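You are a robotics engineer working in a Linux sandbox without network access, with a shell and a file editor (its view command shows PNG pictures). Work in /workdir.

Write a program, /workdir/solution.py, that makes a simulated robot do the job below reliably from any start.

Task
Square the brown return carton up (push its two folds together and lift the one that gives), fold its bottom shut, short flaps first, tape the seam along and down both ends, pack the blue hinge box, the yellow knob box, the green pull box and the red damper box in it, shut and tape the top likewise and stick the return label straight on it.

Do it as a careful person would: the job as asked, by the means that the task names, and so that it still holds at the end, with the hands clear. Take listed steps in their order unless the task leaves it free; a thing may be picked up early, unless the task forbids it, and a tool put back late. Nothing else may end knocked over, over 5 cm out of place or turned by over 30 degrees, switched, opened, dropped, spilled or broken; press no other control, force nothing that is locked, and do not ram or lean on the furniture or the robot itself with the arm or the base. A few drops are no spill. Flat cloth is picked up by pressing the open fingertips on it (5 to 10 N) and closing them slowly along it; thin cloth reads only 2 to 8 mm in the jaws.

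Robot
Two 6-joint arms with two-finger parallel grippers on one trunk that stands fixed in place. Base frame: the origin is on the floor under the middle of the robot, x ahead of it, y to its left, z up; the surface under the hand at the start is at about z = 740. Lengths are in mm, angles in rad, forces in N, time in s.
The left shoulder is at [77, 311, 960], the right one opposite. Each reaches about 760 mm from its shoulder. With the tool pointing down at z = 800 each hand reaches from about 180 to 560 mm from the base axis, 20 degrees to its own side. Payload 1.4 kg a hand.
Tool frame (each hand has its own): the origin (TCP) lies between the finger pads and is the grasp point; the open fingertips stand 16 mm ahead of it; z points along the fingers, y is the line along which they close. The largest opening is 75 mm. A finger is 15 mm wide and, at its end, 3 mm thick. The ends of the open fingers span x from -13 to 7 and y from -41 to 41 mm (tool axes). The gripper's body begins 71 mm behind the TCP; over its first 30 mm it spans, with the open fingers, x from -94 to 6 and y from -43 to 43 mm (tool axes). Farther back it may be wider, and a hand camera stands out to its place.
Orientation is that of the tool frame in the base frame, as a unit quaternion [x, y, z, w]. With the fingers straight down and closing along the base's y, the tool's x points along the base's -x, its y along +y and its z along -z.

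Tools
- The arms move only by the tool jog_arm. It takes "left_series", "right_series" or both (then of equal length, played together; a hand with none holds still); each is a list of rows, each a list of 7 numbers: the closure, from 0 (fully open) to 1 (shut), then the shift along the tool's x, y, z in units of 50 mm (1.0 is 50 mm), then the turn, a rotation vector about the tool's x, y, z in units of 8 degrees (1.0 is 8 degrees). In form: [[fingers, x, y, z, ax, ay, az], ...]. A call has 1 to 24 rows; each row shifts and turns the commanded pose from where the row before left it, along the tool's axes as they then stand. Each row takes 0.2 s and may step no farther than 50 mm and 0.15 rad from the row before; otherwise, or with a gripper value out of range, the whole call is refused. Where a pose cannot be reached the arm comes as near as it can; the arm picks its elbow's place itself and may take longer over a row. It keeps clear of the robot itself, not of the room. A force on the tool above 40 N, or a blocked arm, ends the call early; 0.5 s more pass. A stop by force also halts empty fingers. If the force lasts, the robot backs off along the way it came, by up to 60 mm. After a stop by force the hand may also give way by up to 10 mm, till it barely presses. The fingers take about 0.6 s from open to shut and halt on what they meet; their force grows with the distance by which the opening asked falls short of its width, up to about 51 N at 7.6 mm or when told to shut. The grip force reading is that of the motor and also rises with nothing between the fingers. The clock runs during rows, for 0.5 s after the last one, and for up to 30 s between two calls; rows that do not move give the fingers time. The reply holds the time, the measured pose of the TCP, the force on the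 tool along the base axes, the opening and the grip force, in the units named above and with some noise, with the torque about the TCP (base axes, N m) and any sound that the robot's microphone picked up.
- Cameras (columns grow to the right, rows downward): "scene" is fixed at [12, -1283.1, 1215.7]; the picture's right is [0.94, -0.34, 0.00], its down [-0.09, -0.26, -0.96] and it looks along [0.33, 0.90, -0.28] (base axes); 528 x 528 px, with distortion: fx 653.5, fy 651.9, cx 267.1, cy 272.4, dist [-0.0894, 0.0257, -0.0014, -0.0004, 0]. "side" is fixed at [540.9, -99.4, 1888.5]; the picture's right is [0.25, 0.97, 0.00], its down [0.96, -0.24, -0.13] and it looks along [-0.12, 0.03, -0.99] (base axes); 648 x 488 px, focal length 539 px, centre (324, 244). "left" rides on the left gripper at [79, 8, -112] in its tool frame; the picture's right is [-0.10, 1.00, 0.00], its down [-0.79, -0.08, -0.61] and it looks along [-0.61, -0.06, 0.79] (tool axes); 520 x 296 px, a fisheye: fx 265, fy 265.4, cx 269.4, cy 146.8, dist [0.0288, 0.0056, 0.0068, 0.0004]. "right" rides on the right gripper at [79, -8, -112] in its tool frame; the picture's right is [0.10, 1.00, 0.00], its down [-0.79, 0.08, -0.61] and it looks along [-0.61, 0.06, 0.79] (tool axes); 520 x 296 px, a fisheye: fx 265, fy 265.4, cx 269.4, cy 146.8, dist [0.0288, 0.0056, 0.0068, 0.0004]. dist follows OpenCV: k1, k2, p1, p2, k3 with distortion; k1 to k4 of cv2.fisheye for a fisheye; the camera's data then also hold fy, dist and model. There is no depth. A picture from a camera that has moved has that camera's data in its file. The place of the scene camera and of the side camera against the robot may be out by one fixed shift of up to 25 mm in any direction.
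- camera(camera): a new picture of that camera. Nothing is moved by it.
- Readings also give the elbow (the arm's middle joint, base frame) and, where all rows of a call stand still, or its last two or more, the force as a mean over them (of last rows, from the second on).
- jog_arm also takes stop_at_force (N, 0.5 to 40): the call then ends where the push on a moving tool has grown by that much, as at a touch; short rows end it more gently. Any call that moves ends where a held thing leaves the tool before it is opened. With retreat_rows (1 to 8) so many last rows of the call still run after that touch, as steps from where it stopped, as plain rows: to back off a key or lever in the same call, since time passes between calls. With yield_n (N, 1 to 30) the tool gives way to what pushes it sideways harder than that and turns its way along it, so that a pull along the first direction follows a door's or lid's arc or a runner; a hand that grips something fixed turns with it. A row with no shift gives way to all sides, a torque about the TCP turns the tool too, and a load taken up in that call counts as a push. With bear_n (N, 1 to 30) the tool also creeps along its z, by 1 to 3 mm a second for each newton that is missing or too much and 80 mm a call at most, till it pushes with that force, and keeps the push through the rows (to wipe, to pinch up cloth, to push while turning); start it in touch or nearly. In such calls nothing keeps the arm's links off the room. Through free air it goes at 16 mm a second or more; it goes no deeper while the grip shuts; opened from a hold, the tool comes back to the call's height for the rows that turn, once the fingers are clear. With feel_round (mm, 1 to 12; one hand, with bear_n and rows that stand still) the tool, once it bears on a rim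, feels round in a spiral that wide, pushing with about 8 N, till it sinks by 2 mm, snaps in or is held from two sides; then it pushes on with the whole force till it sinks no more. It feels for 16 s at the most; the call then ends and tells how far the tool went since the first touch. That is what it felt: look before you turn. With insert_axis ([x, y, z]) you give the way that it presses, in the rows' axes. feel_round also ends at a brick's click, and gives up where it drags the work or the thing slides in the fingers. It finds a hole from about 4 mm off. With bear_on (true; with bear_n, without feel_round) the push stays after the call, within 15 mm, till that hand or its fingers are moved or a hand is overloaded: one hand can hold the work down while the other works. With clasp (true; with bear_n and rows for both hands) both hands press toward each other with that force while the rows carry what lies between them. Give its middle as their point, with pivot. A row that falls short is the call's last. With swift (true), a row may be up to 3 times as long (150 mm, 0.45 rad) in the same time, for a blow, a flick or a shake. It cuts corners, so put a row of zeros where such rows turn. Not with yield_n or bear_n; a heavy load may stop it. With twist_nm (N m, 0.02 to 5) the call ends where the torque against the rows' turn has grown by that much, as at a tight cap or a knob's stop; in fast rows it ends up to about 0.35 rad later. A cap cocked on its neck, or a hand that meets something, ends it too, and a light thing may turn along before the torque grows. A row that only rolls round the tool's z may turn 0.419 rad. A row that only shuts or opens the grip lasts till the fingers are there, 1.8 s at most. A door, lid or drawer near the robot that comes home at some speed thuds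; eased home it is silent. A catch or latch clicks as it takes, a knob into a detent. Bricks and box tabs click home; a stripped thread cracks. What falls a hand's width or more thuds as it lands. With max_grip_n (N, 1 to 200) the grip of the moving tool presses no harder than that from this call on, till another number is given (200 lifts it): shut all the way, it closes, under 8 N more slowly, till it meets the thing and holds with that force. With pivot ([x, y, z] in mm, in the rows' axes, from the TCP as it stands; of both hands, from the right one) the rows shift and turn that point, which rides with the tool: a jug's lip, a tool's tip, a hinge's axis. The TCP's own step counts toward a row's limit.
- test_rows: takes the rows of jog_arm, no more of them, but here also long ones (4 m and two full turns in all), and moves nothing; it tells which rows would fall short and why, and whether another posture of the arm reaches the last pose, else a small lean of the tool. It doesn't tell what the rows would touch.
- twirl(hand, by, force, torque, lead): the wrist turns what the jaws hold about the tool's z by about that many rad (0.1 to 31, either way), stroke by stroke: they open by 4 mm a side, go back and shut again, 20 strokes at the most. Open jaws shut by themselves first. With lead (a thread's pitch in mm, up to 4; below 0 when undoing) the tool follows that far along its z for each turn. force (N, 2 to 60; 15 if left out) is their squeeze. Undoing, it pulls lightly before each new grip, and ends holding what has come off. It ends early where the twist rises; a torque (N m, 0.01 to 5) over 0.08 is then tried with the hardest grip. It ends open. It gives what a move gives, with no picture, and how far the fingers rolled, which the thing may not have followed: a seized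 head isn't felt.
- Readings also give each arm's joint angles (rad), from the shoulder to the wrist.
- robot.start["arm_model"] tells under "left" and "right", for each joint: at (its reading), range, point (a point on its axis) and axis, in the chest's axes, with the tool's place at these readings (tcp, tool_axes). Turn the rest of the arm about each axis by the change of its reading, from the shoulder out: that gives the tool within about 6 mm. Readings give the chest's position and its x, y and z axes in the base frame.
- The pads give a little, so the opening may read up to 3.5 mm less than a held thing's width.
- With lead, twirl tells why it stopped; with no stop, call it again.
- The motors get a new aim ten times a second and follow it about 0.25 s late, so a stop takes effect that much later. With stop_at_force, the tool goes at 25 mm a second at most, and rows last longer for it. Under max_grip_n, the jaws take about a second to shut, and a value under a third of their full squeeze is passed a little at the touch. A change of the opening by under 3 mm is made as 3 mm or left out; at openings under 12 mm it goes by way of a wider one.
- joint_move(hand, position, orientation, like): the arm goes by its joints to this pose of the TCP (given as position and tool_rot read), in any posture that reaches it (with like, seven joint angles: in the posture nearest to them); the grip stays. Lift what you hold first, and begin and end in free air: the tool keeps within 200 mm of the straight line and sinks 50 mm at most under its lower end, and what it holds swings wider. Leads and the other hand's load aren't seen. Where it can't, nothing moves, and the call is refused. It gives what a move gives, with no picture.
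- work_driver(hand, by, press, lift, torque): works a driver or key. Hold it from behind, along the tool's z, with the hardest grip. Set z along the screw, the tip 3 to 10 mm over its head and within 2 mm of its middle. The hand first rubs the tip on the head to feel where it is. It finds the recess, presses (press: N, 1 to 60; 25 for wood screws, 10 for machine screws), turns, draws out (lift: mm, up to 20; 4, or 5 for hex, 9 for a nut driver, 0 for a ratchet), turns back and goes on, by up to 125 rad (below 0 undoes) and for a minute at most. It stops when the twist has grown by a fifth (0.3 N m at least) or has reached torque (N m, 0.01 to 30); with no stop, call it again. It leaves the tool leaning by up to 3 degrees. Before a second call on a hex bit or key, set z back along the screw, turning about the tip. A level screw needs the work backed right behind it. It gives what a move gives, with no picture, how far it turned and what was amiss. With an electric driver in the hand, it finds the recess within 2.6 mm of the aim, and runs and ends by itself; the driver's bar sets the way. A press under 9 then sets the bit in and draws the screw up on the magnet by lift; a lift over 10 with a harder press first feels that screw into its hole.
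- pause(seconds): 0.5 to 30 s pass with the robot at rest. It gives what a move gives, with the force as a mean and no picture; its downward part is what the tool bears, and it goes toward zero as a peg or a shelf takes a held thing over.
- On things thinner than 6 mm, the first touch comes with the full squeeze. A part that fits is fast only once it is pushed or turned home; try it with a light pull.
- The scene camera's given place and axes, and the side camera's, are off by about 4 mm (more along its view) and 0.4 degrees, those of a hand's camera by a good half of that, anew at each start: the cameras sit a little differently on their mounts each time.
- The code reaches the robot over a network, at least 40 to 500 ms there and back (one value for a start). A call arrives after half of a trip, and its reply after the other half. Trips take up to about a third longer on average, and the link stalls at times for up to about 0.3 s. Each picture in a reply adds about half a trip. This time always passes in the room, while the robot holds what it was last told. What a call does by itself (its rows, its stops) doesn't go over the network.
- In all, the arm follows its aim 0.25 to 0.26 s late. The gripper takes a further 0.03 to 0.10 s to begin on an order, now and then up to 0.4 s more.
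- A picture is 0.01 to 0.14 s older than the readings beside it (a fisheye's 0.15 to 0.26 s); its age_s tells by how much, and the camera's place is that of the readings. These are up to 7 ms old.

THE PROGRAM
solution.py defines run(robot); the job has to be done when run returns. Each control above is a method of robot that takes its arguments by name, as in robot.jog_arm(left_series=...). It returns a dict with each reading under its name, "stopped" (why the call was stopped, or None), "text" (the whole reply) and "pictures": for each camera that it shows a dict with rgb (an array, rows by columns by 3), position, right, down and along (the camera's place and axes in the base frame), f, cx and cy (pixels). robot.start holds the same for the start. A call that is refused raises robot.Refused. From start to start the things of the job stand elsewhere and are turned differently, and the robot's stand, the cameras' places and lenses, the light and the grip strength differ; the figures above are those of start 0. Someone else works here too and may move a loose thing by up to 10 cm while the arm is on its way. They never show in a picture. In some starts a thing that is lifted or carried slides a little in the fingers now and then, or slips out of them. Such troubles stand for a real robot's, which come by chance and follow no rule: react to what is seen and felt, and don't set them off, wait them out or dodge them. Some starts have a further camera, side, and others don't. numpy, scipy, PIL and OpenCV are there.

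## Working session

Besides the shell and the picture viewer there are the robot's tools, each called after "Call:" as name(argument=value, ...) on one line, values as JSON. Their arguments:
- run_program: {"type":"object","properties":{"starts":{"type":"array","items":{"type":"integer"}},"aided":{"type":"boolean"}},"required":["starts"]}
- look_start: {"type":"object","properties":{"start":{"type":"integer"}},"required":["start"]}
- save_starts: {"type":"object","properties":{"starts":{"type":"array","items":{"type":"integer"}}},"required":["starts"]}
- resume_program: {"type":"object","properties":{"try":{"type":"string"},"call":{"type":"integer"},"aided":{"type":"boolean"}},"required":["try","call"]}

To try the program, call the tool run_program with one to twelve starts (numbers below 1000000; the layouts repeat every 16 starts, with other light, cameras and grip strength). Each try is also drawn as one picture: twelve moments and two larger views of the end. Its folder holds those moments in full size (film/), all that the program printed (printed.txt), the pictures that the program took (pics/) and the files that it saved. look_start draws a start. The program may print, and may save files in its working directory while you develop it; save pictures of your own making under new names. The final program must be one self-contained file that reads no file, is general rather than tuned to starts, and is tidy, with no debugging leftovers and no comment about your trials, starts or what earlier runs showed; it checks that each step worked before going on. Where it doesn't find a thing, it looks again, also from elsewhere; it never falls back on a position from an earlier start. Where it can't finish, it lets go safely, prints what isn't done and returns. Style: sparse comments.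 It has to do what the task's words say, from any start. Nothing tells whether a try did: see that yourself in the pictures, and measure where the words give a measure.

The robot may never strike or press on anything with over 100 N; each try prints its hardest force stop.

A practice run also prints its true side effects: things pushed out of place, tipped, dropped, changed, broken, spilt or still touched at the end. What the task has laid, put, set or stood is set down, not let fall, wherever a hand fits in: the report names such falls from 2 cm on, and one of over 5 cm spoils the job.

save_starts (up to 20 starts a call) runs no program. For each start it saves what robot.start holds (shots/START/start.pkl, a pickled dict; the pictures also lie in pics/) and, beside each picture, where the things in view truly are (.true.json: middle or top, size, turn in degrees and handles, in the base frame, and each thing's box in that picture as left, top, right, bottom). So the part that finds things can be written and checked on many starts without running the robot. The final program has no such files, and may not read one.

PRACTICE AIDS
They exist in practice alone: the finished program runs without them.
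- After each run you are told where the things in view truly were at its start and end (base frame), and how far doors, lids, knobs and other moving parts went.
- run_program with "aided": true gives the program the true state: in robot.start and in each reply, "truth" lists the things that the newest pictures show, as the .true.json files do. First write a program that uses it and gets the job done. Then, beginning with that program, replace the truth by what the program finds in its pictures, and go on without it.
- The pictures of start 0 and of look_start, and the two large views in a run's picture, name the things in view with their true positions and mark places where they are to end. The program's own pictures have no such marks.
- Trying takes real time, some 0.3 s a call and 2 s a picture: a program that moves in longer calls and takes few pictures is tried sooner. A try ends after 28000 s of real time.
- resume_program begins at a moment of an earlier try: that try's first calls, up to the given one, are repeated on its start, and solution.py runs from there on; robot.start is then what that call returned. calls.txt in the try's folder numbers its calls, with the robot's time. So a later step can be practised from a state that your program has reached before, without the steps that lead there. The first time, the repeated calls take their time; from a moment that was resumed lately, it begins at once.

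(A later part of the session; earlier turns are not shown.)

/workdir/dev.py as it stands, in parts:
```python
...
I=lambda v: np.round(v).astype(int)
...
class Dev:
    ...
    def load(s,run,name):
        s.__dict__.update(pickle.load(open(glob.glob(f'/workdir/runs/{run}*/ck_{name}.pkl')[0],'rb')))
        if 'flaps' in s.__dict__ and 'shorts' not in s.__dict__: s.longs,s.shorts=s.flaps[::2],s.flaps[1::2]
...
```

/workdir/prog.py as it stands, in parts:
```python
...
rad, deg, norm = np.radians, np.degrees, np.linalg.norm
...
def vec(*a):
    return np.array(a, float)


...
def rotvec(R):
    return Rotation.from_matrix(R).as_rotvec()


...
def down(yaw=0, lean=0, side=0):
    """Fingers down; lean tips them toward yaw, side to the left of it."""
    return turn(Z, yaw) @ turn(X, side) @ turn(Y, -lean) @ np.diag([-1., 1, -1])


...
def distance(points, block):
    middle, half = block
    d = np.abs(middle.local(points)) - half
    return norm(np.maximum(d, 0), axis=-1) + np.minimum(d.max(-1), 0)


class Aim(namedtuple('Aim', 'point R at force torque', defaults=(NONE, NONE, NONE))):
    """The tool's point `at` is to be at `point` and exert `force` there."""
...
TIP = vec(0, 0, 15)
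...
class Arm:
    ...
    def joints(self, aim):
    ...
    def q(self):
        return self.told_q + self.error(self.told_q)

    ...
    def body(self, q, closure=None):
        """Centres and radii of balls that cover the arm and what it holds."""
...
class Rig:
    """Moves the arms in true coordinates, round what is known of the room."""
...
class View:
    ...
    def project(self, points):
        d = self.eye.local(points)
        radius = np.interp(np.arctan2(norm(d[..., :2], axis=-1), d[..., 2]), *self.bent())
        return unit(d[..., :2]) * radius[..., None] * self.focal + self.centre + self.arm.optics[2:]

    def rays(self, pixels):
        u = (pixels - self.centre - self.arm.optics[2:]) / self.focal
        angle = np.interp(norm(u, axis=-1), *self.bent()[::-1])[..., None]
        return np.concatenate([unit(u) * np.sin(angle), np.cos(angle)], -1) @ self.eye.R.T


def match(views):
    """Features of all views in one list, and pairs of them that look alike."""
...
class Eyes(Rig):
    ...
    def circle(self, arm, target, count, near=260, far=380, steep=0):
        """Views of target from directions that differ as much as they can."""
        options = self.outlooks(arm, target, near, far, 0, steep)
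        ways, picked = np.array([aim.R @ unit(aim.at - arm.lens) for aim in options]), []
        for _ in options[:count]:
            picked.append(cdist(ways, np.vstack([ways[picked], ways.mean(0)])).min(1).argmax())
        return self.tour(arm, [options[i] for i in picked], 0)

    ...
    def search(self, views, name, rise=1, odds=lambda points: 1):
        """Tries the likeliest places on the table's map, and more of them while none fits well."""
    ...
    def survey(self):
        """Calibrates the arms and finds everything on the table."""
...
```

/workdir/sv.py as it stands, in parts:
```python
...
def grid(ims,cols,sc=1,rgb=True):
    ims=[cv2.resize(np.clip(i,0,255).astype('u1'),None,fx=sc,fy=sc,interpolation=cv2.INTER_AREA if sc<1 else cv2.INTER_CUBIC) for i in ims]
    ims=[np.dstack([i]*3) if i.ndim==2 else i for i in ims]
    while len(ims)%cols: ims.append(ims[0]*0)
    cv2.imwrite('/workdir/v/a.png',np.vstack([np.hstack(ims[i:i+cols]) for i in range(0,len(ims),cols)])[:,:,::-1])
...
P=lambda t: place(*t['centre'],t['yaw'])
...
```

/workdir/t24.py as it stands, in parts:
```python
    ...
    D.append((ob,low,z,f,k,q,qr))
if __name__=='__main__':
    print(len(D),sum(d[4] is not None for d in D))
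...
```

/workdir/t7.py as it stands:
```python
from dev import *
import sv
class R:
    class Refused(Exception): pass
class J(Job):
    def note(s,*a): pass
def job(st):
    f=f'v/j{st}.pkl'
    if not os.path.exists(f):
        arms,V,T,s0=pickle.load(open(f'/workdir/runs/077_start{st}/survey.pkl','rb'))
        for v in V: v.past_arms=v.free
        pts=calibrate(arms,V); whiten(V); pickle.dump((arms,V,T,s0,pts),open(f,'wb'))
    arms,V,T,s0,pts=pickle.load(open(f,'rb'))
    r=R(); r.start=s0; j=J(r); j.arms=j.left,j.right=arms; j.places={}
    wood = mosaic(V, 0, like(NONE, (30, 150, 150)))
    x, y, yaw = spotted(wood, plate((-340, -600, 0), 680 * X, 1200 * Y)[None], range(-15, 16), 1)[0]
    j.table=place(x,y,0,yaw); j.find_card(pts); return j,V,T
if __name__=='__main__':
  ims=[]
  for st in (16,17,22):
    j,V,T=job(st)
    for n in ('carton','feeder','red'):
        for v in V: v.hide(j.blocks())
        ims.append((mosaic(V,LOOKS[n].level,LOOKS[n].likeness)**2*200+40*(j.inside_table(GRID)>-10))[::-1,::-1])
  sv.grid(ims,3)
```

```bash
cd /workdir && python3 - <<'E'
from dev import *
import t7
out,chest=pickle.load(open('runs/106_start58/probe.pkl','rb'))
r=t7.R(); r.start=pickle.load(open('shots/0/start.pkl','rb')); b=Rig(r)
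print(chest,r.start['chest position'])
res=[]
for name,y,yaw,lean,z,text in out:
    m=re.search(r"\(row (\d+): the arm would meet the robot's body; short by ([\d.]+) mm",text)
    if not m: continue
    k=int(m[1])-6; arm=getattr(b,name)
    if k<0: continue
    x=np.linspace(320,150,18)[k]+min(float(m[2]),10)*.6
    a=Aim(vec(x,y,z),down(yaw,lean),TIP); c,rr=arm.body(arm.joints(a),0)
    g=distance(c,b.room['robot'][0])-rr; sh=norm(c-arm.base,axis=1)-65-rr; sh[:2]=1000
    res.append((round(g.min()),int(g.argmin()),name[0],int(y),int(yaw),int(lean),int(z),int(x),round(sh.min()),int(c[g.argmin(),2])))
res.sort()
print(len(res)); 
for r_ in res[::3]: print(r_)
print(res[-6:])
E
```

```text
[-0.2, 0.1, 960.0] [0.1, 0.1, 960.0]
152
(-11, 16, 'r', -413, -15, 0, 785, 155, 22, 852)
(-7, 17, 'r', -462, -35, 10, 777, 154, 40, 844)
(-5, 33, 'l', 493, 90, 25, 773, 183, 77, 863)
(-4, 33, 'l', 343, 27, 10, 751, 264, 55, 871)
(-3, 33, 'r', -174, 55, 25, 769, 246, 66, 859)
(-2, 33, 'l', 272, -45, 25, 784, 256, 60, 874)
(-1, 33, 'l', 335, 63, 25, 757, 246, 56, 847)
(0, 33, 'l', 181, 31, 25, 759, 296, 132, 849)
(1, 33, 'l', 166, 54, 25, 756, 264, 140, 846)
(1, 33, 'r', -228, 52, 25, 760, 254, 54, 850)
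(2, 33, 'l', 160, -28, 25, 766, 294, 89, 856)
(3, 33, 'l', 182, -25, 10, 763, 206, 30, 883)
(3, 33, 'r', -147, -26, 25, 756, 304, 154, 846)
(4, 16, 'r', -146, -5, 10, 781, 186, 81, 849)
(4, 33, 'l', 395, -29, 25, 769, 225, 68, 858)
(5, 33, 'l', 290, -9, 25, 765, 313, 78, 855)
(5, 33, 'r', -197, 64, 25, 759, 234, 51, 849)
(6, 33, 'r', -266, 13, 0, 750, 196, 9, 886)
(7, 22, 'r', -478, -49, 10, 767, 155, 43, 875)
(8, 33, 'l', 347, -12, 25, 797, 234, 33, 887)
(10, 25, 'r', -517, 63, 0, 758, 186, 124, 865)
(10, 33, 'r', -225, -39, 25, 799, 224, 62, 889)
(11, 22, 'l', 431, 83, 25, 760, 226, 70, 864)
(12, 11, 'l', 143, 24, 0, 763, 194, 115, 768)
(12, 33, 'l', 274, 56, 10, 771, 224, 65, 891)
(13, 13, 'r', -248, 10, 0, 767, 186, -6, 786)
(14, 20, 'r', -198, -81, 10, 753, 226, 84, 861)
(15, 12, 'r', -349, 0, 0, 771, 183, 2, 790)
(15, 22, 'r', -366, 78, 10, 760, 226, 70, 868)
(16, 10, 'r', -269, -62, 0, 771, 216, 70, 776)
(16, 33, 'r', -204, 67, 25, 785, 234, 62, 875)
(17, 11, 'r', -445, 51, 0, 791, 213, 103, 796)
(17, 20, 'l', 121, -81, 0, 759, 225, 113, 866)
(17, 26, 'l', 109, -104, 0, 760, 245, 159, 867)
(18, 11, 'r', -250, 54, 0, 784, 214, 36, 789)
(18, 22, 'l', 378, 76, 10, 768, 226, 66, 876)
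(19, 20, 'l', 150, -74, 0, 765, 223, 89, 872)
(19, 28, 'l', 227, 103, 0, 765, 244, 70, 872)
(20, 18, 'l', 296, -94, 0, 798, 225, 59, 865)
(20, 28, 'l', 364, 116, 0, 772, 256, 98, 879)
(21, 19, 'r', -416, 90, 0, 785, 225, 70, 852)
(22, 11, 'r', -432, 76, 0, 781, 224, 90, 786)
(22, 16, 'l', 222, -54, 10, 791, 223, 34, 858)
(23, 10, 'l', 385, -62, 0, 769, 222, 81, 774)
(23, 33, 'l', 273, -19, 10, 783, 213, -3, 903)
(26, 18, 'r', -328, -100, 0, 789, 236, 75, 856)
(27, 10, 'l', 243, -19, 0, 791, 206, -3, 796)
(27, 26, 'r', -259, -104, 0, 782, 244, 67, 889)
(32, 19, 'r', -231, 111, 10, 782, 242, 88, 854)
(33, 33, 'r', -269, 15, 10, 793, 223, -4, 913)
(44, 12, 'r', -293, -6, 0, 790, 215, -3, 809)
[(33, 12, 'l', 228, -3, 0, 798, 202, 3, 817), (33, 33, 'r', -269, 15, 10, 793, 223, -4, 913), (34, 10, 'r', -356, -19, 0, 795, 212, 2, 800), (40, 13, 'l', 288, 12, 0, 787, 214, 0, 806), (44, 12, 'r', -293, -6, 0, 790, 215, -3, 809), (47, 12, 'r', -287, -3, 0, 793, 216, -4, 812)]
```

```bash
cd /workdir && ./lg 104_start55 survey parked | cut -c1-170; sed -n '/CHECKPOINT taped$/,/CHECKPOINT cleared/p' runs/104_start55/log.txt | grep -v "^\[[0-9]* [0-9]*s\] shell" | sed -E 's/ +/ /g; s/the commanded pose is now the measured one//' | cut -c1-250
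```

```text
== 104_start55
114 park [330. -400. 769.] -80.0
126 found gun [490 -254 7] err [2 2 1] q73
129 found gun hover [490 -257 6] err [2 -1 0] q74
133 gun r [427 -279 763] miss [0 0 -1] [0 0 0] F [-1 0 0] o 22
137 stopped in row 22 (right hand): the arm was blocked; the commanded pose is now the measured one
137 at r [-5 4 127 13 74 55] p [423 -256 917] told [437 -257 913] sent [319 -344 833] F [1 2 0] o 22
138 carton [365 87 742] yaw -79 tilt 0 | lw 2 rw 2
140 stopped in row 23 (right hand): the arm was blocked; the commanded pose is now the measured one
140 at r [-5 2 124 17 74 60] p [426 -256 936] told [440 -257 932] sent [320 -343 845] F [2 2 -2] o 22
141 carton [365 87 742] yaw -79 tilt 0 | lw 2 rw 2
144 stopped in row 20 (right hand): the arm was blocked; the commanded pose is now the measured one
144 at r [-6 4 126 12 74 58] p [432 -260 929] told [446 -261 924] sent [319 -344 833] F [2 2 0] o 22
145 carton [365 87 742] yaw -79 tilt 0 | lw 2 rw 2
145 TROUBLE stopped in row 20 (right hand): the arm was blocked; the commanded pose is now the measured one ['park_gun', 'move_gun', 'handle', 'work',
159 AGAIN stopped in row 20 (right hand): the arm was blocked; the commanded pose is now the measured one
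159 park [330. -400. 769.] -80.0
171 found gun [527 -257 5] err [1 0 1] q79
174 found gun hover [528 -259 4] err [2 -2 0] q75
178 gun r [463 -280 761] miss [-1 0 1] [0 0 0] F [-1 -1 0] o 22
[528 924s] CHECKPOINT taped
[541 944s] found blue [233 329 84] err [-1 -1 -1] q91
[541 944s] blue [233 329 759] 84 (array([ 0, 0, -100]), True)
[553 958s] found yellow [335 359 31] err [-2 1 1] q82
[553 958s] yellow [335 359 759] 31 (array([ 0, 0, -100]), True)
[565 974s] found red [472 341 96] err [-1 0 1] q83
[565 974s] red [472 341 754] 96 (array([ 0, 0, -100]), True)
[577 990s] found green [604 338 134] err [2 2 1] q68
[577 990s] green [604 338 755] 134 (array([ 12, -12, -98]), False)
[580 995s] found green hover [615 335 137] err [13 -1 4] q27
[580 995s] MISS the green has moved
[582 997s] stopped in row 3 (left hand): the force on the tool passed its limit at 40 N (the readings are from after the stop);  left hand out of reach, approached as far as the arm can: row 2 (row 2: the arm can't take that pose from this posture; s
[582 997s] at l [ 5 71 33 72 97 50] p [582 359 802] told [599 357 811] sent [598 354 879] F [5 1 2] o 75
[583 997s] carton [362 -90 866] yaw -84 tilt 90 | bb 90 bt 2 fb 90 lb 94 lw 89 rb 94 rw 89
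[583 997s] TROUBLE stopped in row 3 (left hand): the force on the tool passed its limit at 40 N (the readings are from after the stop);  ['<lambda>', 'make_room', 'handle', 'go', 'move', 'play']
[609 1038s] AGAIN stopped in row 3 (left hand): the force on the tool passed its limit at 40 N (the readings are from after the stop); 
[622 1058s] found blue [233 329 84] err [-1 -1 0] q86
[622 1058s] blue [233 329 759] 84 (array([ 0, 0, -100]), True)
[634 1073s] found yellow [335 359 31] err [-2 1 1] q77
[634 1073s] yellow [335 359 759] 31 (array([ 0, 0, -100]), True)
[646 1088s] found red [472 341 95] err [-1 0 0] q83
[646 1088s] red [472 341 754] 95 (array([ 0, 0, -100]), True)
[658 1103s] found green [606 337 132] err [2 1 0] q79
[658 1103s] green [606 337 755] 132 (array([ 12, -13, -98]), False)
[661 1108s] found green hover [625 343 140] err [21 7 8] q19
[664 1111s] over l [586 354 776] miss [3 1 4] [ 0 -1 0] F [-4 -1 -1] o 64
[665 1112s] down l [591 353 768] miss [ 0 1 -18] [0 0 0] F [-2 0 8] o 64
[666 1117s] box l [597 353 768] miss [ -6 1 -18] [0 2 0] F [3 0 9] o 0
[666 1117s] MISS the green box was missed
[668 1120s] stopped in row 5 (left hand): the arm was blocked; 
[668 1120s] at l [ 5 72 32 72 98 52] p [588 354 803] told [605 352 812] sent [599 352 878] F [-6 0 -1] o 75
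[669 1120s] carton [362 -90 866] yaw -84 tilt 90 | bb 90 bt 2 fb 90 lb 94 lw 89 rb 94 rw 89
[669 1120s] TROUBLE stopped in row 5 (left hand): the arm was blocked;  ['<lambda>', 'make_room', 'handle', 'go', 'move', 'play']
[676 1130s] stopped in row 11 (left hand): the arm was blocked; 
[676 1130s] at l [ 38 -8 109 65 90 3] p [269 457 984] told [280 472 994] sent [279 476 990] F [0 0 2] o 75
[677 1130s] carton [362 -90 866] yaw -84 tilt 90 | bb 90 bt 2 fb 90 lb 94 lw 89 rb 94 rw 89
[699 1161s] AGAIN stopped in row 5 (left hand): the arm was blocked; 
[712 1179s] found blue [233 330 84] err [-1 0 -1] q91
[712 1179s] blue [233 330 759] 84 (array([ 0, 0, -100]), True)
[724 1196s] found yellow [337 358 32] err [0 1 2] q64
[724 1196s] yellow [337 358 759] 32 (array([ 0, 0, -100]), True)
[736 1211s] found red [472 341 96] err [-1 0 1] q75
[736 1211s] red [472 341 754] 96 (array([ 0, 0, -100]), True)
[748 1228s] found green [639 351 116] err [0 1 0] q73
[748 1228s] green [639 351 755] 116 (array([ 12, 6, -99]), False)
[752 1236s] found green hover [625 336 116] err [-14 -14 0] q50
[752 1236s] MISS the green has moved
[754 1239s] stopped in row 3 (left hand): the force on the tool passed its limit at 40 N (the readings are from after the stop);  left hand out of reach, approached as far as the arm can: row 3 (row 3: the arm can't take that pose from this posture; 
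[754 1239s] at l [ 8 72 34 71 87 -108] p [625 349 797] told [640 348 810] sent [646 347 885] F [3 0 0] o 75
[755 1239s] carton [362 -90 866] yaw -84 tilt 90 | bb 90 bt 2 fb 90 lb 94 lw 89 rb 94 rw 89
[755 1239s] TROUBLE stopped in row 3 (left hand): the force on the tool passed its limit at 40 N (the readings are from after the stop);  ['<lambda>', 'make_room', 'handle', 'go', 'move', 'play']
[781 1278s] AGAIN stopped in row 3 (left hand): the force on the tool passed its limit at 40 N (the readings are from after the stop); 
[794 1300s] found blue [233 329 84] err [-1 -1 0] q83
[794 1300s] blue [233 329 759] 84 (array([ 0, 0, -100]), True)
[806 1314s] found yellow [335 358 32] err [-2 1 2] q67
[806 1314s] yellow [335 358 759] 32 (array([ 0, 0, -100]), True)
[818 1330s] found red [471 342 96] err [-2 1 0] q69
[818 1330s] red [471 342 754] 96 (array([ 0, 0, -100]), True)
[830 1347s] found green [642 352 117] err [1 1 1] q68
[830 1347s] green [642 352 755] 117 (array([ 12, 6, -99]), False)
[833 1351s] found green hover [648 356 110] err [ 7 6 -6] q2
[836 1354s] over l [635 351 773] miss [5 0 9] [ 0 -1 0] F [-1 0 -2] o 64
[837 1356s] down l [645 353 763] miss [ -3 -2 -10] [0 1 0] F [-3 -1 1] o 64
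[838 1360s] box l [655 355 768] miss [-14 -3 -15] [ 0 3 -1] F [2 0 4] o 0
[838 1360s] MISS the green box was missed
[841 1364s] stopped in row 1 (left hand): the arm was blocked; 
[841 1364s] at l [ 9 70 35 69 88 -108] p [630 350 805] told [645 349 819] sent [491 196 855] F [5 0 0] o 75
[842 1364s] carton [362 -90 866] yaw -84 tilt 90 | bb 90 bt 2 fb 90 lb 94 lw 89 rb 94 rw 89
[856 1384s] found green [669 355 113] err [0 1 0] q65
[856 1384s] green [669 355 755] 113 None
[856 1384s] rake 100 [ 65 28 -71]
[873 1409s] found green [578 335 113] err [4 3 0] q47
[873 1409s] green [578 335 755] 113 (array([ 0, 0, -100]), True)
[874 1411s] CHECKPOINT cleared
```

```bash
cd /workdir && ls runs/104_start55/ | grep shot | head -20; ./lg 104_start55 - survey; sed -n 134,146p runs/104_start55/calls.txt; python3 - <<'E'
from sv import *
ims=[]
for n in (138,145,583,842):
    c=pickle.load(open(f'runs/104_start55/shot_{n:04d}_scene.pkl','rb')); ims.append(c['rgb'])
    print(n,[(t['name'],t['centre'],t.get('yaw'),t.get('tilt')) for t in c['truth'] if 'gun' in t['name'] or 'green' in t['name']])
grid(ims,2,1.2)
E
```

```text
shot_0138_scene.pkl
shot_0141_scene.pkl
shot_0145_scene.pkl
shot_0245_scene.pkl
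shot_0303_scene.pkl
shot_0307_scene.pkl
shot_0337_scene.pkl
shot_0357_scene.pkl
shot_0362_scene.pkl
shot_0365_scene.pkl
shot_0369_scene.pkl
shot_0373_scene.pkl
shot_0423_scene.pkl
shot_0432_scene.pkl
shot_0480_scene.pkl
shot_0496_scene.pkl
shot_0583_scene.pkl
shot_0669_scene.pkl
shot_0677_scene.pkl
shot_0755_scene.pkl
== 104_start55
113 survey [-14 2 0] 0.2 gun [2 0 0] q79 carton [0 0 0] q55 feeder [3 1 0] q72 green [1 0 0] q53 blue [0 0 0] q80 red [0 0 1] q74 yellow [0 0 1] q67
134 208.4 s pause
135 208.6 s camera
136 210.9 s jog_arm
137 216.5 s jog_arm
138 216.7 s camera
139 217.6 s joint_move
140 223.4 s jog_arm
141 223.5 s camera
142 224.4 s joint_move
143 229.7 s jog_arm
144 234.9 s jog_arm
145 235.0 s camera
146 235.9 s joint_move
138 [('green pull box', [617.0, 332.0, 755.0], 133.0, 0), ('red tape gun', [499.0, -279.0, 905.0], -33.0, 45)]
145 [('green pull box', [617.0, 332.0, 755.0], 133.0, 0), ('red tape gun', [501.0, -274.0, 905.0], -28.0, 53)]
583 [('green pull box', [619.0, 332.0, 755.0], 132.0, 0), ('red tape gun', [340.0, -404.0, 769.0], -81.0, 0)]
842 [('green pull box', [684.0, 350.0, 755.0], 113.0, 0), ('red tape gun', [340.0, -404.0, 769.0], -81.0, 0)]
```

View /workdir/v/a.png

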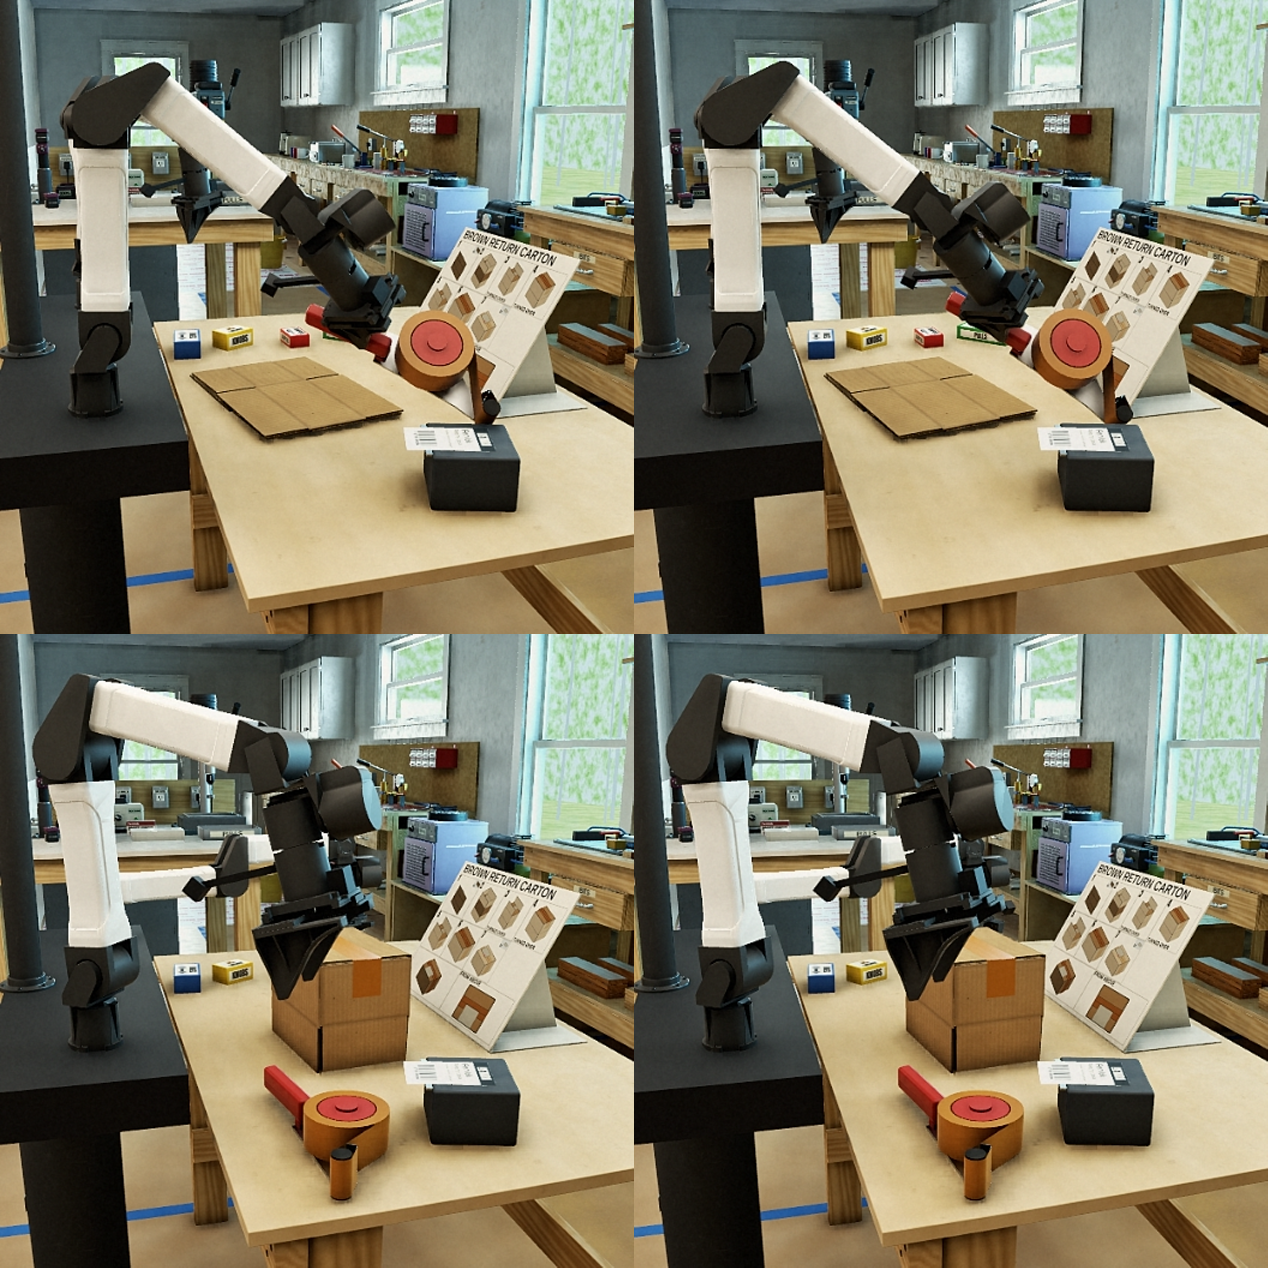

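```bash
cd /workdir && python3 - <<'E'
from sv import *
ims=[]
for n in (580,661,752,833):
    d=pickle.load(open(f'runs/104_start55/views_{n:04d}_green_hover.pkl','rb')); v=d['views'][0]; t=d['T']['green pull box']
    pl=P(t)(LOOKS['green'].plates); im=v.rgb.copy()
    W=(CORNERS[:,None]+np.linspace(0,1,25)[:,None]*SIDES[:,None]).reshape(-1,3); Q=(W@pl).reshape(-1,3)
    for p in v.project(Q): cv2.circle(im,np.round(p).astype(int).tolist(),1,(255,0,255),-1)
    ims.append(im); print(I(v.eye.p))
grid(ims,2,1.3)
E
grep -h "hover" runs/104*/log.txt | grep -vE "gun|carton" | sed -E 's/^\[[0-9]+ [0-9]+s\] found//; s/ +/ /g' | awk '{print}' | sort -t q -k2 -n | head -14
```

```text
[527 436 925]
[535 434 939]
[649 267 930]
[661 271 958]
 green hover [648 356 110] err [ 7 6 -6] q2
 green hover [515 451 2] err [ 13 -39 0] q13
 green hover [625 343 140] err [21 7 8] q19
 green hover [615 335 137] err [13 -1 4] q27
 feeder hover [ 474 -484 -77] err [1 2 1] q41
 feeder hover [ 517 -331 -62] err [-1 2 -1] q41
 feeder hover [ 597 -383 -61] err [ 1 -1 0] q41
 feeder hover [ 484 -530 -77] err [-5 1 0] q45
 feeder hover [ 501 -450 -100] err [ 0 -1 0] q45
 green hover [625 336 116] err [-14 -14 0] q50
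 feeder hover [ 519 -419 -108] err [3 2 1] q51
 feeder hover [ 593 -302 -90] err [0 2 0] q51
 feeder hover [ 436 -398 -75] err [1 0 0] q66
 feeder hover [ 449 -320 -81] err [1 1 0] q71
```

View /workdir/v/a.png

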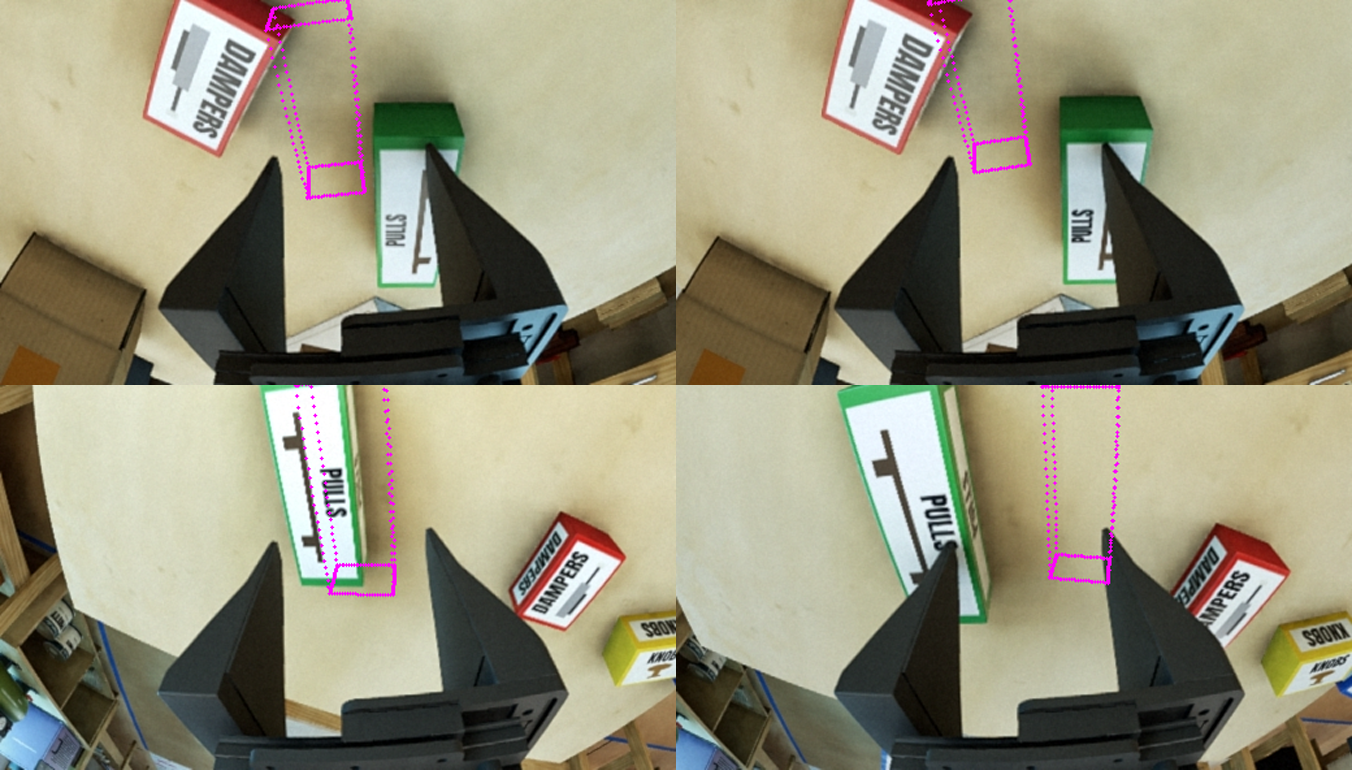

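```bash
cd /workdir && sed -n 1,150p src/d_sight.py
```

```text
# ---------------------------------------------------------------- the hand cameras

TONES = vec([1 / 3, 1, 0], [1 / 3, -1, 1], [1 / 3, 0, -1])


class View:
    """A hand camera's picture; the arm's calibration tells where it was taken from."""

    def __init__(self, arm, other, picture):
        self.arm, self.rgb, self.cast = arm, picture['rgb'], NONE
        self.focal, self.centre = vec(picture['f'], picture['fy']), vec(picture['cx'], picture['cy'])
        angles = np.linspace(0, 1.4, 300)
        self.fisheye = angles, angles * (1 + angles[:, None] ** vec(2, 4, 6, 8) @ picture['dist'])
        axes = Rotation.from_matrix(np.c_[picture['right'], picture['down'], picture['along']]).as_matrix()
        self.mount = Place(arm.told.local(picture['position']), arm.told.R.T @ axes)
        chain, tool = arm.chain(arm.q), arm.pose
        self.q, self.slack = arm.q - arm.offset, (tool.p - chain.p, chain.R.T @ tool.R)
        self.locate()
        self.free = self.past_arms = np.ones(self.rgb.shape[:2], np.uint8)
        for body in (arm, other):
            for ball, radius in zip(*body.body(body.q, 1 - body.opening / OPENING)):
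                way = norm(ball - self.eye.p)
                if way > radius + 8 and self.eye.local(ball)[2] > .2 * way:
                    cv2.circle(self.free, self.project(ball).astype(int).tolist(),
                               int(1.1 * self.focal[0] * np.arcsin(radius / way)), 0, -1)

    def locate(self):
        p, R = self.arm.chain(self.q + self.arm.offset)[:2]
        tool = Place(p + self.slack[0], R @ self.slack[1])
        self.eye = Place(tool(self.mount.p + self.arm.mount[:3]), tool.R @ spin(self.arm.mount[3:]) @ self.mount.R)

    def hide(self, blocks):
        self.free = self.past_arms.copy()
        for middle, half in blocks:
            points = middle(RIMS @ solid(-half, half)).reshape(-1, 3)
            points = points[unit(self.eye.local(points))[:, 2] > .2]
            if len(points):
                cv2.fillConvexPoly(self.free, cv2.convexHull(self.project(points).astype(np.int32)), 0)

    @cached_property
    def tone(self):
        """Logarithms of brightness, red over green and green over blue."""
        return (np.log(cv2.GaussianBlur(self.rgb + np.float32(12), (0, 0), .6)) @ TONES).astype(np.float32)

    def sample(self, image, pixels):
        """The image's values at the pixels, and whether these are in plain view."""
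        pixels = pixels.astype(np.float32)
        return cv2.remap(image, pixels, None, cv2.INTER_LINEAR), cv2.remap(self.free, pixels, None, cv2.INTER_NEAREST) > 0

    def sees(self, point):
        return self.sample(self.free, self.project(point)[None, None])[1].item()

    def bent(self):
        angles, radii = self.fisheye
        return angles, radii * (1 + self.arm.optics[0] + self.arm.optics[1] * angles ** 2)

    def project(self, points):
        d = self.eye.local(points)
        radius = np.interp(np.arctan2(norm(d[..., :2], axis=-1), d[..., 2]), *self.bent())
        return unit(d[..., :2]) * radius[..., None] * self.focal + self.centre + self.arm.optics[2:]

    def rays(self, pixels):
        u = (pixels - self.centre - self.arm.optics[2:]) / self.focal
        angle = np.interp(norm(u, axis=-1), *self.bent()[::-1])[..., None]
        return np.concatenate([unit(u) * np.sin(angle), np.cos(angle)], -1) @ self.eye.R.T


def match(views):
    """Features of all views in one list, and pairs of them that look alike."""
    sift, pixels, looks, pairs = cv2.SIFT_create(900, contrastThreshold=.02, enable_precise_upscale=True), [], [], []
    for view in views:
        keys, d = sift.detectAndCompute(cv2.cvtColor(view.rgb, cv2.COLOR_RGB2GRAY), view.free)
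        pixels.append(np.reshape([key.pt for key in keys], (-1, 2)))
        looks.append(np.sqrt(d / d.sum(1, keepdims=True)) if len(keys) > 8 else None)
    first = np.cumsum([0] + [len(p) for p in pixels])
    for i, j in combinations([i for i, d in enumerate(looks) if d is not None], 2):
        unlike = 1 - looks[i] @ looks[j].T
        best, rows = np.argpartition(unlike, 1, axis=1)[:, :2], np.arange(len(unlike))
        good = (unlike[rows, best[:, 0]] < .6 * unlike[rows, best[:, 1]]) & (unlike.argmin(0)[best[:, 0]] == rows)
        if good.sum() >= 8:
            pairs += list(np.c_[first[i] + rows[good], first[j] + best[good, 0]])
    return pixels, np.reshape(pairs, (-1, 2))


FAULTS = np.r_[rad([.7, .35, .3, 3, 2, 2.2]), [2.2] * 3, [.004] * 3, .005, .005, 2, 2, .0035, .0035, 10, 6, 6]
JITTER = rad(vec(.12, .05, .05, .06, .08, .05))


def calibrate(arms, views):
    """Finds the faults of joints, cameras and shoulders for which the views agree; gives the points they agree on."""
    pixels, pairs = match(views)
    owner, size = np.repeat(np.arange(len(views)), [len(p) for p in pixels]), len(FAULTS)
    share = np.c_[np.kron([[view.arm is arm for arm in arms] for view in views], np.diag(FAULTS)),
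                  np.kron(np.eye(len(views)), np.eye(size, 6) * JITTER)]
    columns = (owner[pairs][..., None] * size + np.arange(size)).ravel()

    def lines(faults):
        found = []
        for view, own, spots in zip(views, faults.reshape(-1, size), pixels):
            view.arm.tune(own)
            view.locate()
            found.append(np.stack(np.broadcast_arrays(view.eye.p, view.rays(spots))))
        return np.hstack(found)[:, pairs.T].swapaxes(0, 1)

    def error(a, b):
        across = np.cross(a[0] - b[0], a[1])
        return 265 * (across * b[1]).sum(1) / np.hypot(norm(across, axis=1), norm(np.cross(a[0] - b[0], b[1]), axis=1))

    x = np.zeros(share.shape[1])
    for scale in (25, 15, 8, 4, 2, 1, .7, .7):
        a, b = lines(share @ x)
        e = error(a, b)
        moved = [lines(share @ x + np.tile(d, len(views))) for d in np.diag(FAULTS) / 1000]
        slope = (np.array([(error(c, b), error(a, d)) for c, d in moved]).T - e[:, None, None]) * 1000 / FAULTS
        slope = csr_matrix((slope.ravel(), columns, np.arange(len(e) + 1) * 2 * size), (len(e), len(share)))
        for _ in range(4):
            weighed = slope.T.multiply(1 / ((1 + (e / scale) ** 2) * .7 * scale) ** 2).tocsr()
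            step = np.linalg.solve(share.T @ (weighed @ slope) @ share + np.eye(len(x)), share.T @ (weighed @ e) + x)
            x, e = x - step, e - slope @ (share @ step)
    a, b = lines(share @ x)
    for arm, own in zip(arms, x[:2 * size].reshape(2, -1)):
        arm.tune(own * FAULTS)
    normal = np.cross(a[1], b[1])
    way = (np.cross(b[0] - a[0], b[1]) * normal).sum(1) / ((normal ** 2).sum(1) + 1e-9)
    return (a[0] + way[:, None] * a[1])[(np.abs(error(a, b)) < .7) & (norm(normal, axis=1) > .25)]


# Shapes are stacks of plates, each given by a corner and its two neighbours.

STEPS = (np.arange(6) + .5) / 6
CORNERS = vec([1, 0, 0], [0, 1, 0], [-1, 1, 1], [0, 0, 1])
SIDES = np.roll(CORNERS, -1, 0) - CORNERS
RIMS = (CORNERS[:, None] + STEPS[:, None] * SIDES[:, None]).reshape(-1, 3)


def plate(corner, u, v):
    return vec(*corner) + vec(NONE, u, v)


def solid(low, high):
    size = np.diag(np.subtract(high, low))
    return np.array([plate(corner, way * size[i - 1], way * size[i - 2]) for corner, way in ((low, 1), (high, -1))
                     for i in range(3)])


def depth(eye, rays, plates):
    """How far each ray runs until it meets a plate."""
    u, v = plates[:, 1] - plates[:, 0], plates[:, 2] - plates[:, 0]
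```

```bash
cd /workdir && cat > t25.py <<'E'
from dev import *
from multiprocessing import Pool
def one(f):
    cv2.setNumThreads(1)
    d=pickle.load(open(f,'rb')); V=d['views']
    for v in V: v.free=v.past_arms
    px,pairs=match(V); own=np.repeat(np.arange(len(V)),[len(p) for p in px])
    L=np.hstack([np.stack(np.broadcast_arrays(v.eye.p,v.rays(p))) for v,p in zip(V,px)])
    a,b=L[:,pairs[:,0]],L[:,pairs[:,1]]; ac=np.cross(a[0]-b[0],a[1])
    e=np.abs(265*(ac*b[1]).sum(1)/np.hypot(norm(ac,axis=1),norm(np.cross(a[0]-b[0],b[1]),axis=1)))
    return [(deg(v.q[2]),deg(v.q[1]),np.median(e[(own[pairs]==i).any(1)]),int(f.split('start')[1][:2])) for i,v in enumerate(V) if (own[pairs]==i).any(1).sum()>15]
if __name__=='__main__':
    R=np.array(sum(Pool(6).map(one,sorted(glob.glob('runs/104*/views_*survey.pkl'))),[]))
    for lo in range(20,180,15):
        k=(R[:,0]>=lo)&(R[:,0]<lo+15)
        if k.any(): print(lo,k.sum(),np.percentile(R[k,2],(50,90,100)))
    print(R[np.argsort(-R[:,2])[:8]])
E
python3 t25.py; python3 - <<'E'
import sys; sys.path.insert(0,'/workdir')
from dev import *
for n in (580,661,752,833):
    d=pickle.load(open(f'/workdir/runs/104_start55/views_{n:04d}_green_hover.pkl','rb')); v=d['views'][0]; print(deg(v.q),v.slack[0],deg(rotvec(v.slack[1])),v.mount.p,deg(rotvec(v.mount.R)))
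print(deg(v.arm.offset))
E
sed -n 577,583p runs/104_start55/calls.txt
```

```text
35 23 [0.3 0.6 1.1]
50 24 [12.6 18.6 28.2]
65 61 [ 0.5 13.3 76.6]
80 75 [ 0.6 20.8 39.9]
95 78 [ 0.9 24.6 38.5]
110 28 [ 0.7  7.3 16.8]
125 94 [ 0.8  6.5 21.3]
140 39 [ 0.4  1.2 12.2]
155 10 [0.9 5.9 9.1]
[[65.5 32.4 76.6 48. ]
 [72.7 32.  62.2 48. ]
 [89.8 22.6 39.9 57. ]
 [98.   1.2 38.5 50. ]
 [85.8 25.3 36.2 48. ]
 [87.4 24.4 33.4 57. ]
 [98.1  1.1 30.3 53. ]
 [99.9 20.3 28.8 58. ]]
[ 4.8 67.  31.8 64.7 97.7 51.1] [0.2 0.1 0. ] [-0.  -0.1 -0. ] [  82.1    6.2 -109.7] [-27.5 -31.4  91.6]
[ 4.4 67.3 29.5 65.9 98.  52.4] [-0.1 -0.3  0.6] [ 0. -0.  0.] [  78.7    9.4 -114.5] [-29.3 -31.3  92. ]
[   8.    69.1   32.8   64.9   87.4 -107. ] [0.1 0.  0.4] [0.  0.1 0.1] [  78.9    8.2 -111.5] [-28.5 -31.4  91.7]
[   8.2   68.5   28.2   63.7   87.6 -107.5] [ 0.1 -0.2  0.9] [-0. -0.  0.] [  78.4    9.5 -107.8] [-28.9 -31.   91.8]
[ 0.3  0.7 -0.1  6.4  0.  -0.6]
577 990.3 s camera
578 993.6 s jog_arm
579 994.8 s pause
580 994.9 s camera
581 996.0 s jog_arm
582 997.3 s jog_arm
583 997.4 s camera
```

```bash
cd /workdir && cat > t25.py <<'E'
from dev import *
from multiprocessing import Pool
def one(f):
    V=pickle.load(open(f,'rb'))['views']
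    return [(*deg(v.q),norm(v.mount.p-v.arm.lens),int(f.split('start')[1][:2]),int(f.split('views_')[1][:4])) for v in V]
if __name__=='__main__':
    R=np.array(sum(Pool(6).map(one,sorted(glob.glob('runs/104*/views_*.pkl'))),[]))
    for lo in range(20,180,10):
        k=(R[:,2]>=lo)&(R[:,2]<lo+10)
        if k.any(): print(lo,k.sum(),np.round(np.percentile(R[k,6],(50,90,99,100))*10))
    print(R[np.argsort(-R[:,6])[:14]])
E
python3 t25.py
```

```text
20 5 [12. 38. 44. 45.]
30 21 [20. 34. 41. 43.]
40 50 [20. 29. 32. 32.]
50 72 [14. 30. 35. 38.]
60 207 [13. 30. 35. 35.]
70 336 [12. 28. 33. 34.]
80 535 [15. 30. 35. 36.]
90 518 [21. 31. 35. 39.]
100 431 [23. 32. 35. 36.]
110 246 [14. 31. 35. 37.]
120 218 [15. 32. 36. 36.]
130 196 [21. 31. 35. 36.]
140 105 [12. 31. 35. 35.]
150 72 [25. 33. 37. 37.]
160 26 [28. 34. 36. 36.]
[[   8.2   68.5   28.2   63.7   87.6 -107.5    4.5   55.   833. ]
 [   4.8   67.    31.8   64.7   97.7   51.1    4.3   55.   580. ]
 [  23.    28.1   93.    60.3  112.    75.5    3.9   55.   171. ]
 [ -20.7   56.6   59.4   39.2   44.9  -99.6    3.8   50.   608. ]
 [  -3.    11.7  150.4  -25.8  121.6   33.7    3.7   58.  1295. ]
 [  -3.    11.7  150.4  -25.8  121.6   33.7    3.7   58.  1295. ]
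 [  30.9   24.5  115.8   40.2  139.1   73.2    3.7   57.  1284. ]
 [  30.9   24.5  115.8   40.2  139.1   73.2    3.7   57.  1284. ]
 [  45.   -31.9  124.2   55.4   95.4   86.2    3.6   55.  1556. ]
 [  -8.     8.3  125.3   20.   109.1   88.1    3.6   58.  1295. ]
 [  -8.     8.3  125.3   20.   109.1   88.1    3.6   58.  1295. ]
 [ -53.6   19.9   99.8   62.5   74.9  -77.3    3.6   49.   112. ]
 [  39.5   20.1  118.1   68.4  127.8  105.1    3.6   55.  1845. ]
 [   2.   -37.   160.3   29.1  102.8   78.2    3.6   57.  1093. ]]
```

```bash
cd /workdir && cat > t25.py <<'E'
from dev import *
from multiprocessing import Pool
def one(f):
    V=pickle.load(open(f,'rb'))['views']
    return [(*deg(v.q),*v.mount.p,v.arm.sign*int(f.split('start')[1][:2]),int(f.split('views_')[1][:4])) for v in V]
if __name__=='__main__':
    R=np.array(sum(Pool(6).map(one,sorted(glob.glob('runs/104*/views_*.pkl'))),[]))
    D=np.zeros(len(R))
    for k in set(R[:,9]): m=R[:,9]==k; D[m]=norm(R[m,6:9]-np.median(R[m,6:9],0),axis=1)
    for lo in range(20,180,10):
        k=(R[:,2]>=lo)&(R[:,2]<lo+10)
        if k.any(): print(lo,k.sum(),np.round(np.percentile(D[k],(50,90,99,100))*10))
    print(np.c_[R[:,:6],D,R[:,9:]][np.argsort(-D)[:10]])
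    k=R[:,2]<40; print(np.c_[R[:,:6],D,R[:,9:]][k])
E
python3 t25.py
```

```text
20 5 [10. 40. 46. 47.]
30 21 [ 9. 23. 35. 36.]
40 50 [ 9. 16. 26. 28.]
50 72 [ 9. 16. 27. 28.]
60 207 [ 9. 17. 23. 28.]
70 336 [ 8. 14. 24. 31.]
80 535 [ 9. 16. 22. 29.]
90 518 [ 8. 18. 24. 26.]
100 431 [ 9. 20. 31. 37.]
110 246 [ 9. 19. 30. 32.]
120 218 [ 9. 19. 29. 32.]
130 196 [ 9. 19. 28. 34.]
140 105 [ 7. 17. 25. 31.]
150 72 [ 8. 21. 32. 32.]
160 26 [12. 21. 34. 37.]
[[   8.2   68.5   28.2   63.7   87.6 -107.5    4.7   55.   833. ]
 [ -20.4   37.   163.2  -83.4   88.7   87.4    3.7  -55.  1877. ]
 [ -37.2   46.3  108.3  -11.    35.8   48.1    3.7  -49.  1457. ]
 [   4.8   67.    31.8   64.7   97.7   51.1    3.6   55.   580. ]
 [ -59.4   34.1  130.9  -19.2   29.8   40.2    3.4  -58.  1298. ]
 [   3.    28.9  106.1   17.1  114.3   87.4    3.3  -49.  1454. ]
 [   3.    28.9  106.1   17.1  114.3   87.4    3.3  -49.  1454. ]
 [  -3.    11.7  150.4  -25.8  121.6   33.7    3.2  -58.  1295. ]
 [  -3.    11.7  150.4  -25.8  121.6   33.7    3.2  -58.  1295. ]
 [  39.5   20.1  118.1   68.4  127.8  105.1    3.2  -55.  1845. ]]
[[ -41.4   52.8   37.5   75.9   59.1  -29.9    0.9  -48.   112. ]
 [ -17.8   68.9   32.9   62.4   80.1  -36.9    0.4   48.   209. ]
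 [  49.2   55.2   38.8   76.7  114.7  -43.5    2.8  -49.   112. ]
 [ -54.2   57.6   39.9   73.1   59.    40.6    0.6   50.   499. ]
 [  31.1   47.8   37.3   71.2  101.6  -22.4    0.8  -50.   499. ]
 [  17.    64.5   39.    72.9   51.9  -75.     2.3  -50.   519. ]
 [  13.1   70.3   39.5   54.8  142.7  100.7    0.8  -50.   608. ]
 [   8.3   69.8   31.1   76.8   89.3   -1.5    0.5   51.   649. ]
 [  49.    54.7   39.7   76.2  114.7  -43.6    0.3  -52.   113. ]
 [  49.    54.8   39.6   75.9  114.7  -43.8    2.1  -53.   113. ]
 [   1.2   78.8   17.5   88.5   90.8  -69.6    1.4   53.   620. ]
 [  49.1   55.1   39.3   76.1  114.7  -43.7    1.8  -54.   113. ]
 [  37.5   69.3   34.3   63.    56.   -68.7    1.3  -54.   177. ]
 [  -1.1   73.5   23.2   83.9   87.3 -102.9    1.    54.   849. ]
 [  49.1   54.8   39.4   76.4  114.7  -43.7    2.1  -55.   113. ]
 [   4.8   67.    31.8   64.7   97.7   51.1    3.6   55.   580. ]
 [   4.4   67.3   29.5   65.9   98.    52.4    3.1   55.   661. ]
 [   8.    69.1   32.8   64.9   87.4 -107.     1.2   55.   752. ]
 [   8.2   68.5   28.2   63.7   87.6 -107.5    4.7   55.   833. ]
 [  17.5   54.4   38.7   68.7  106.3   51.     0.4   55.   873. ]
 [   0.7   65.4   39.7   76.8   91.4  -23.4    0.6   56.   524. ]
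 [  14.7   72.    29.7   62.   116.2   63.8    0.7   56.   561. ]
 [  15.3   70.    31.1   81.6   91.5    0.3    0.5   56.   841. ]
 [ -41.6   52.5   37.4   76.5   59.   -30.     1.2  -57.   112. ]
 [  17.9   66.5   38.5   55.1   65.4  -54.2    1.1   57.   599. ]
 [  10.4   67.2   35.7   74.2   89.8  -23.6    0.4   57.   742. ]
 [  20.8   71.3   29.2   77.3   88.    18.2    0.3   59.   702. ]]
```

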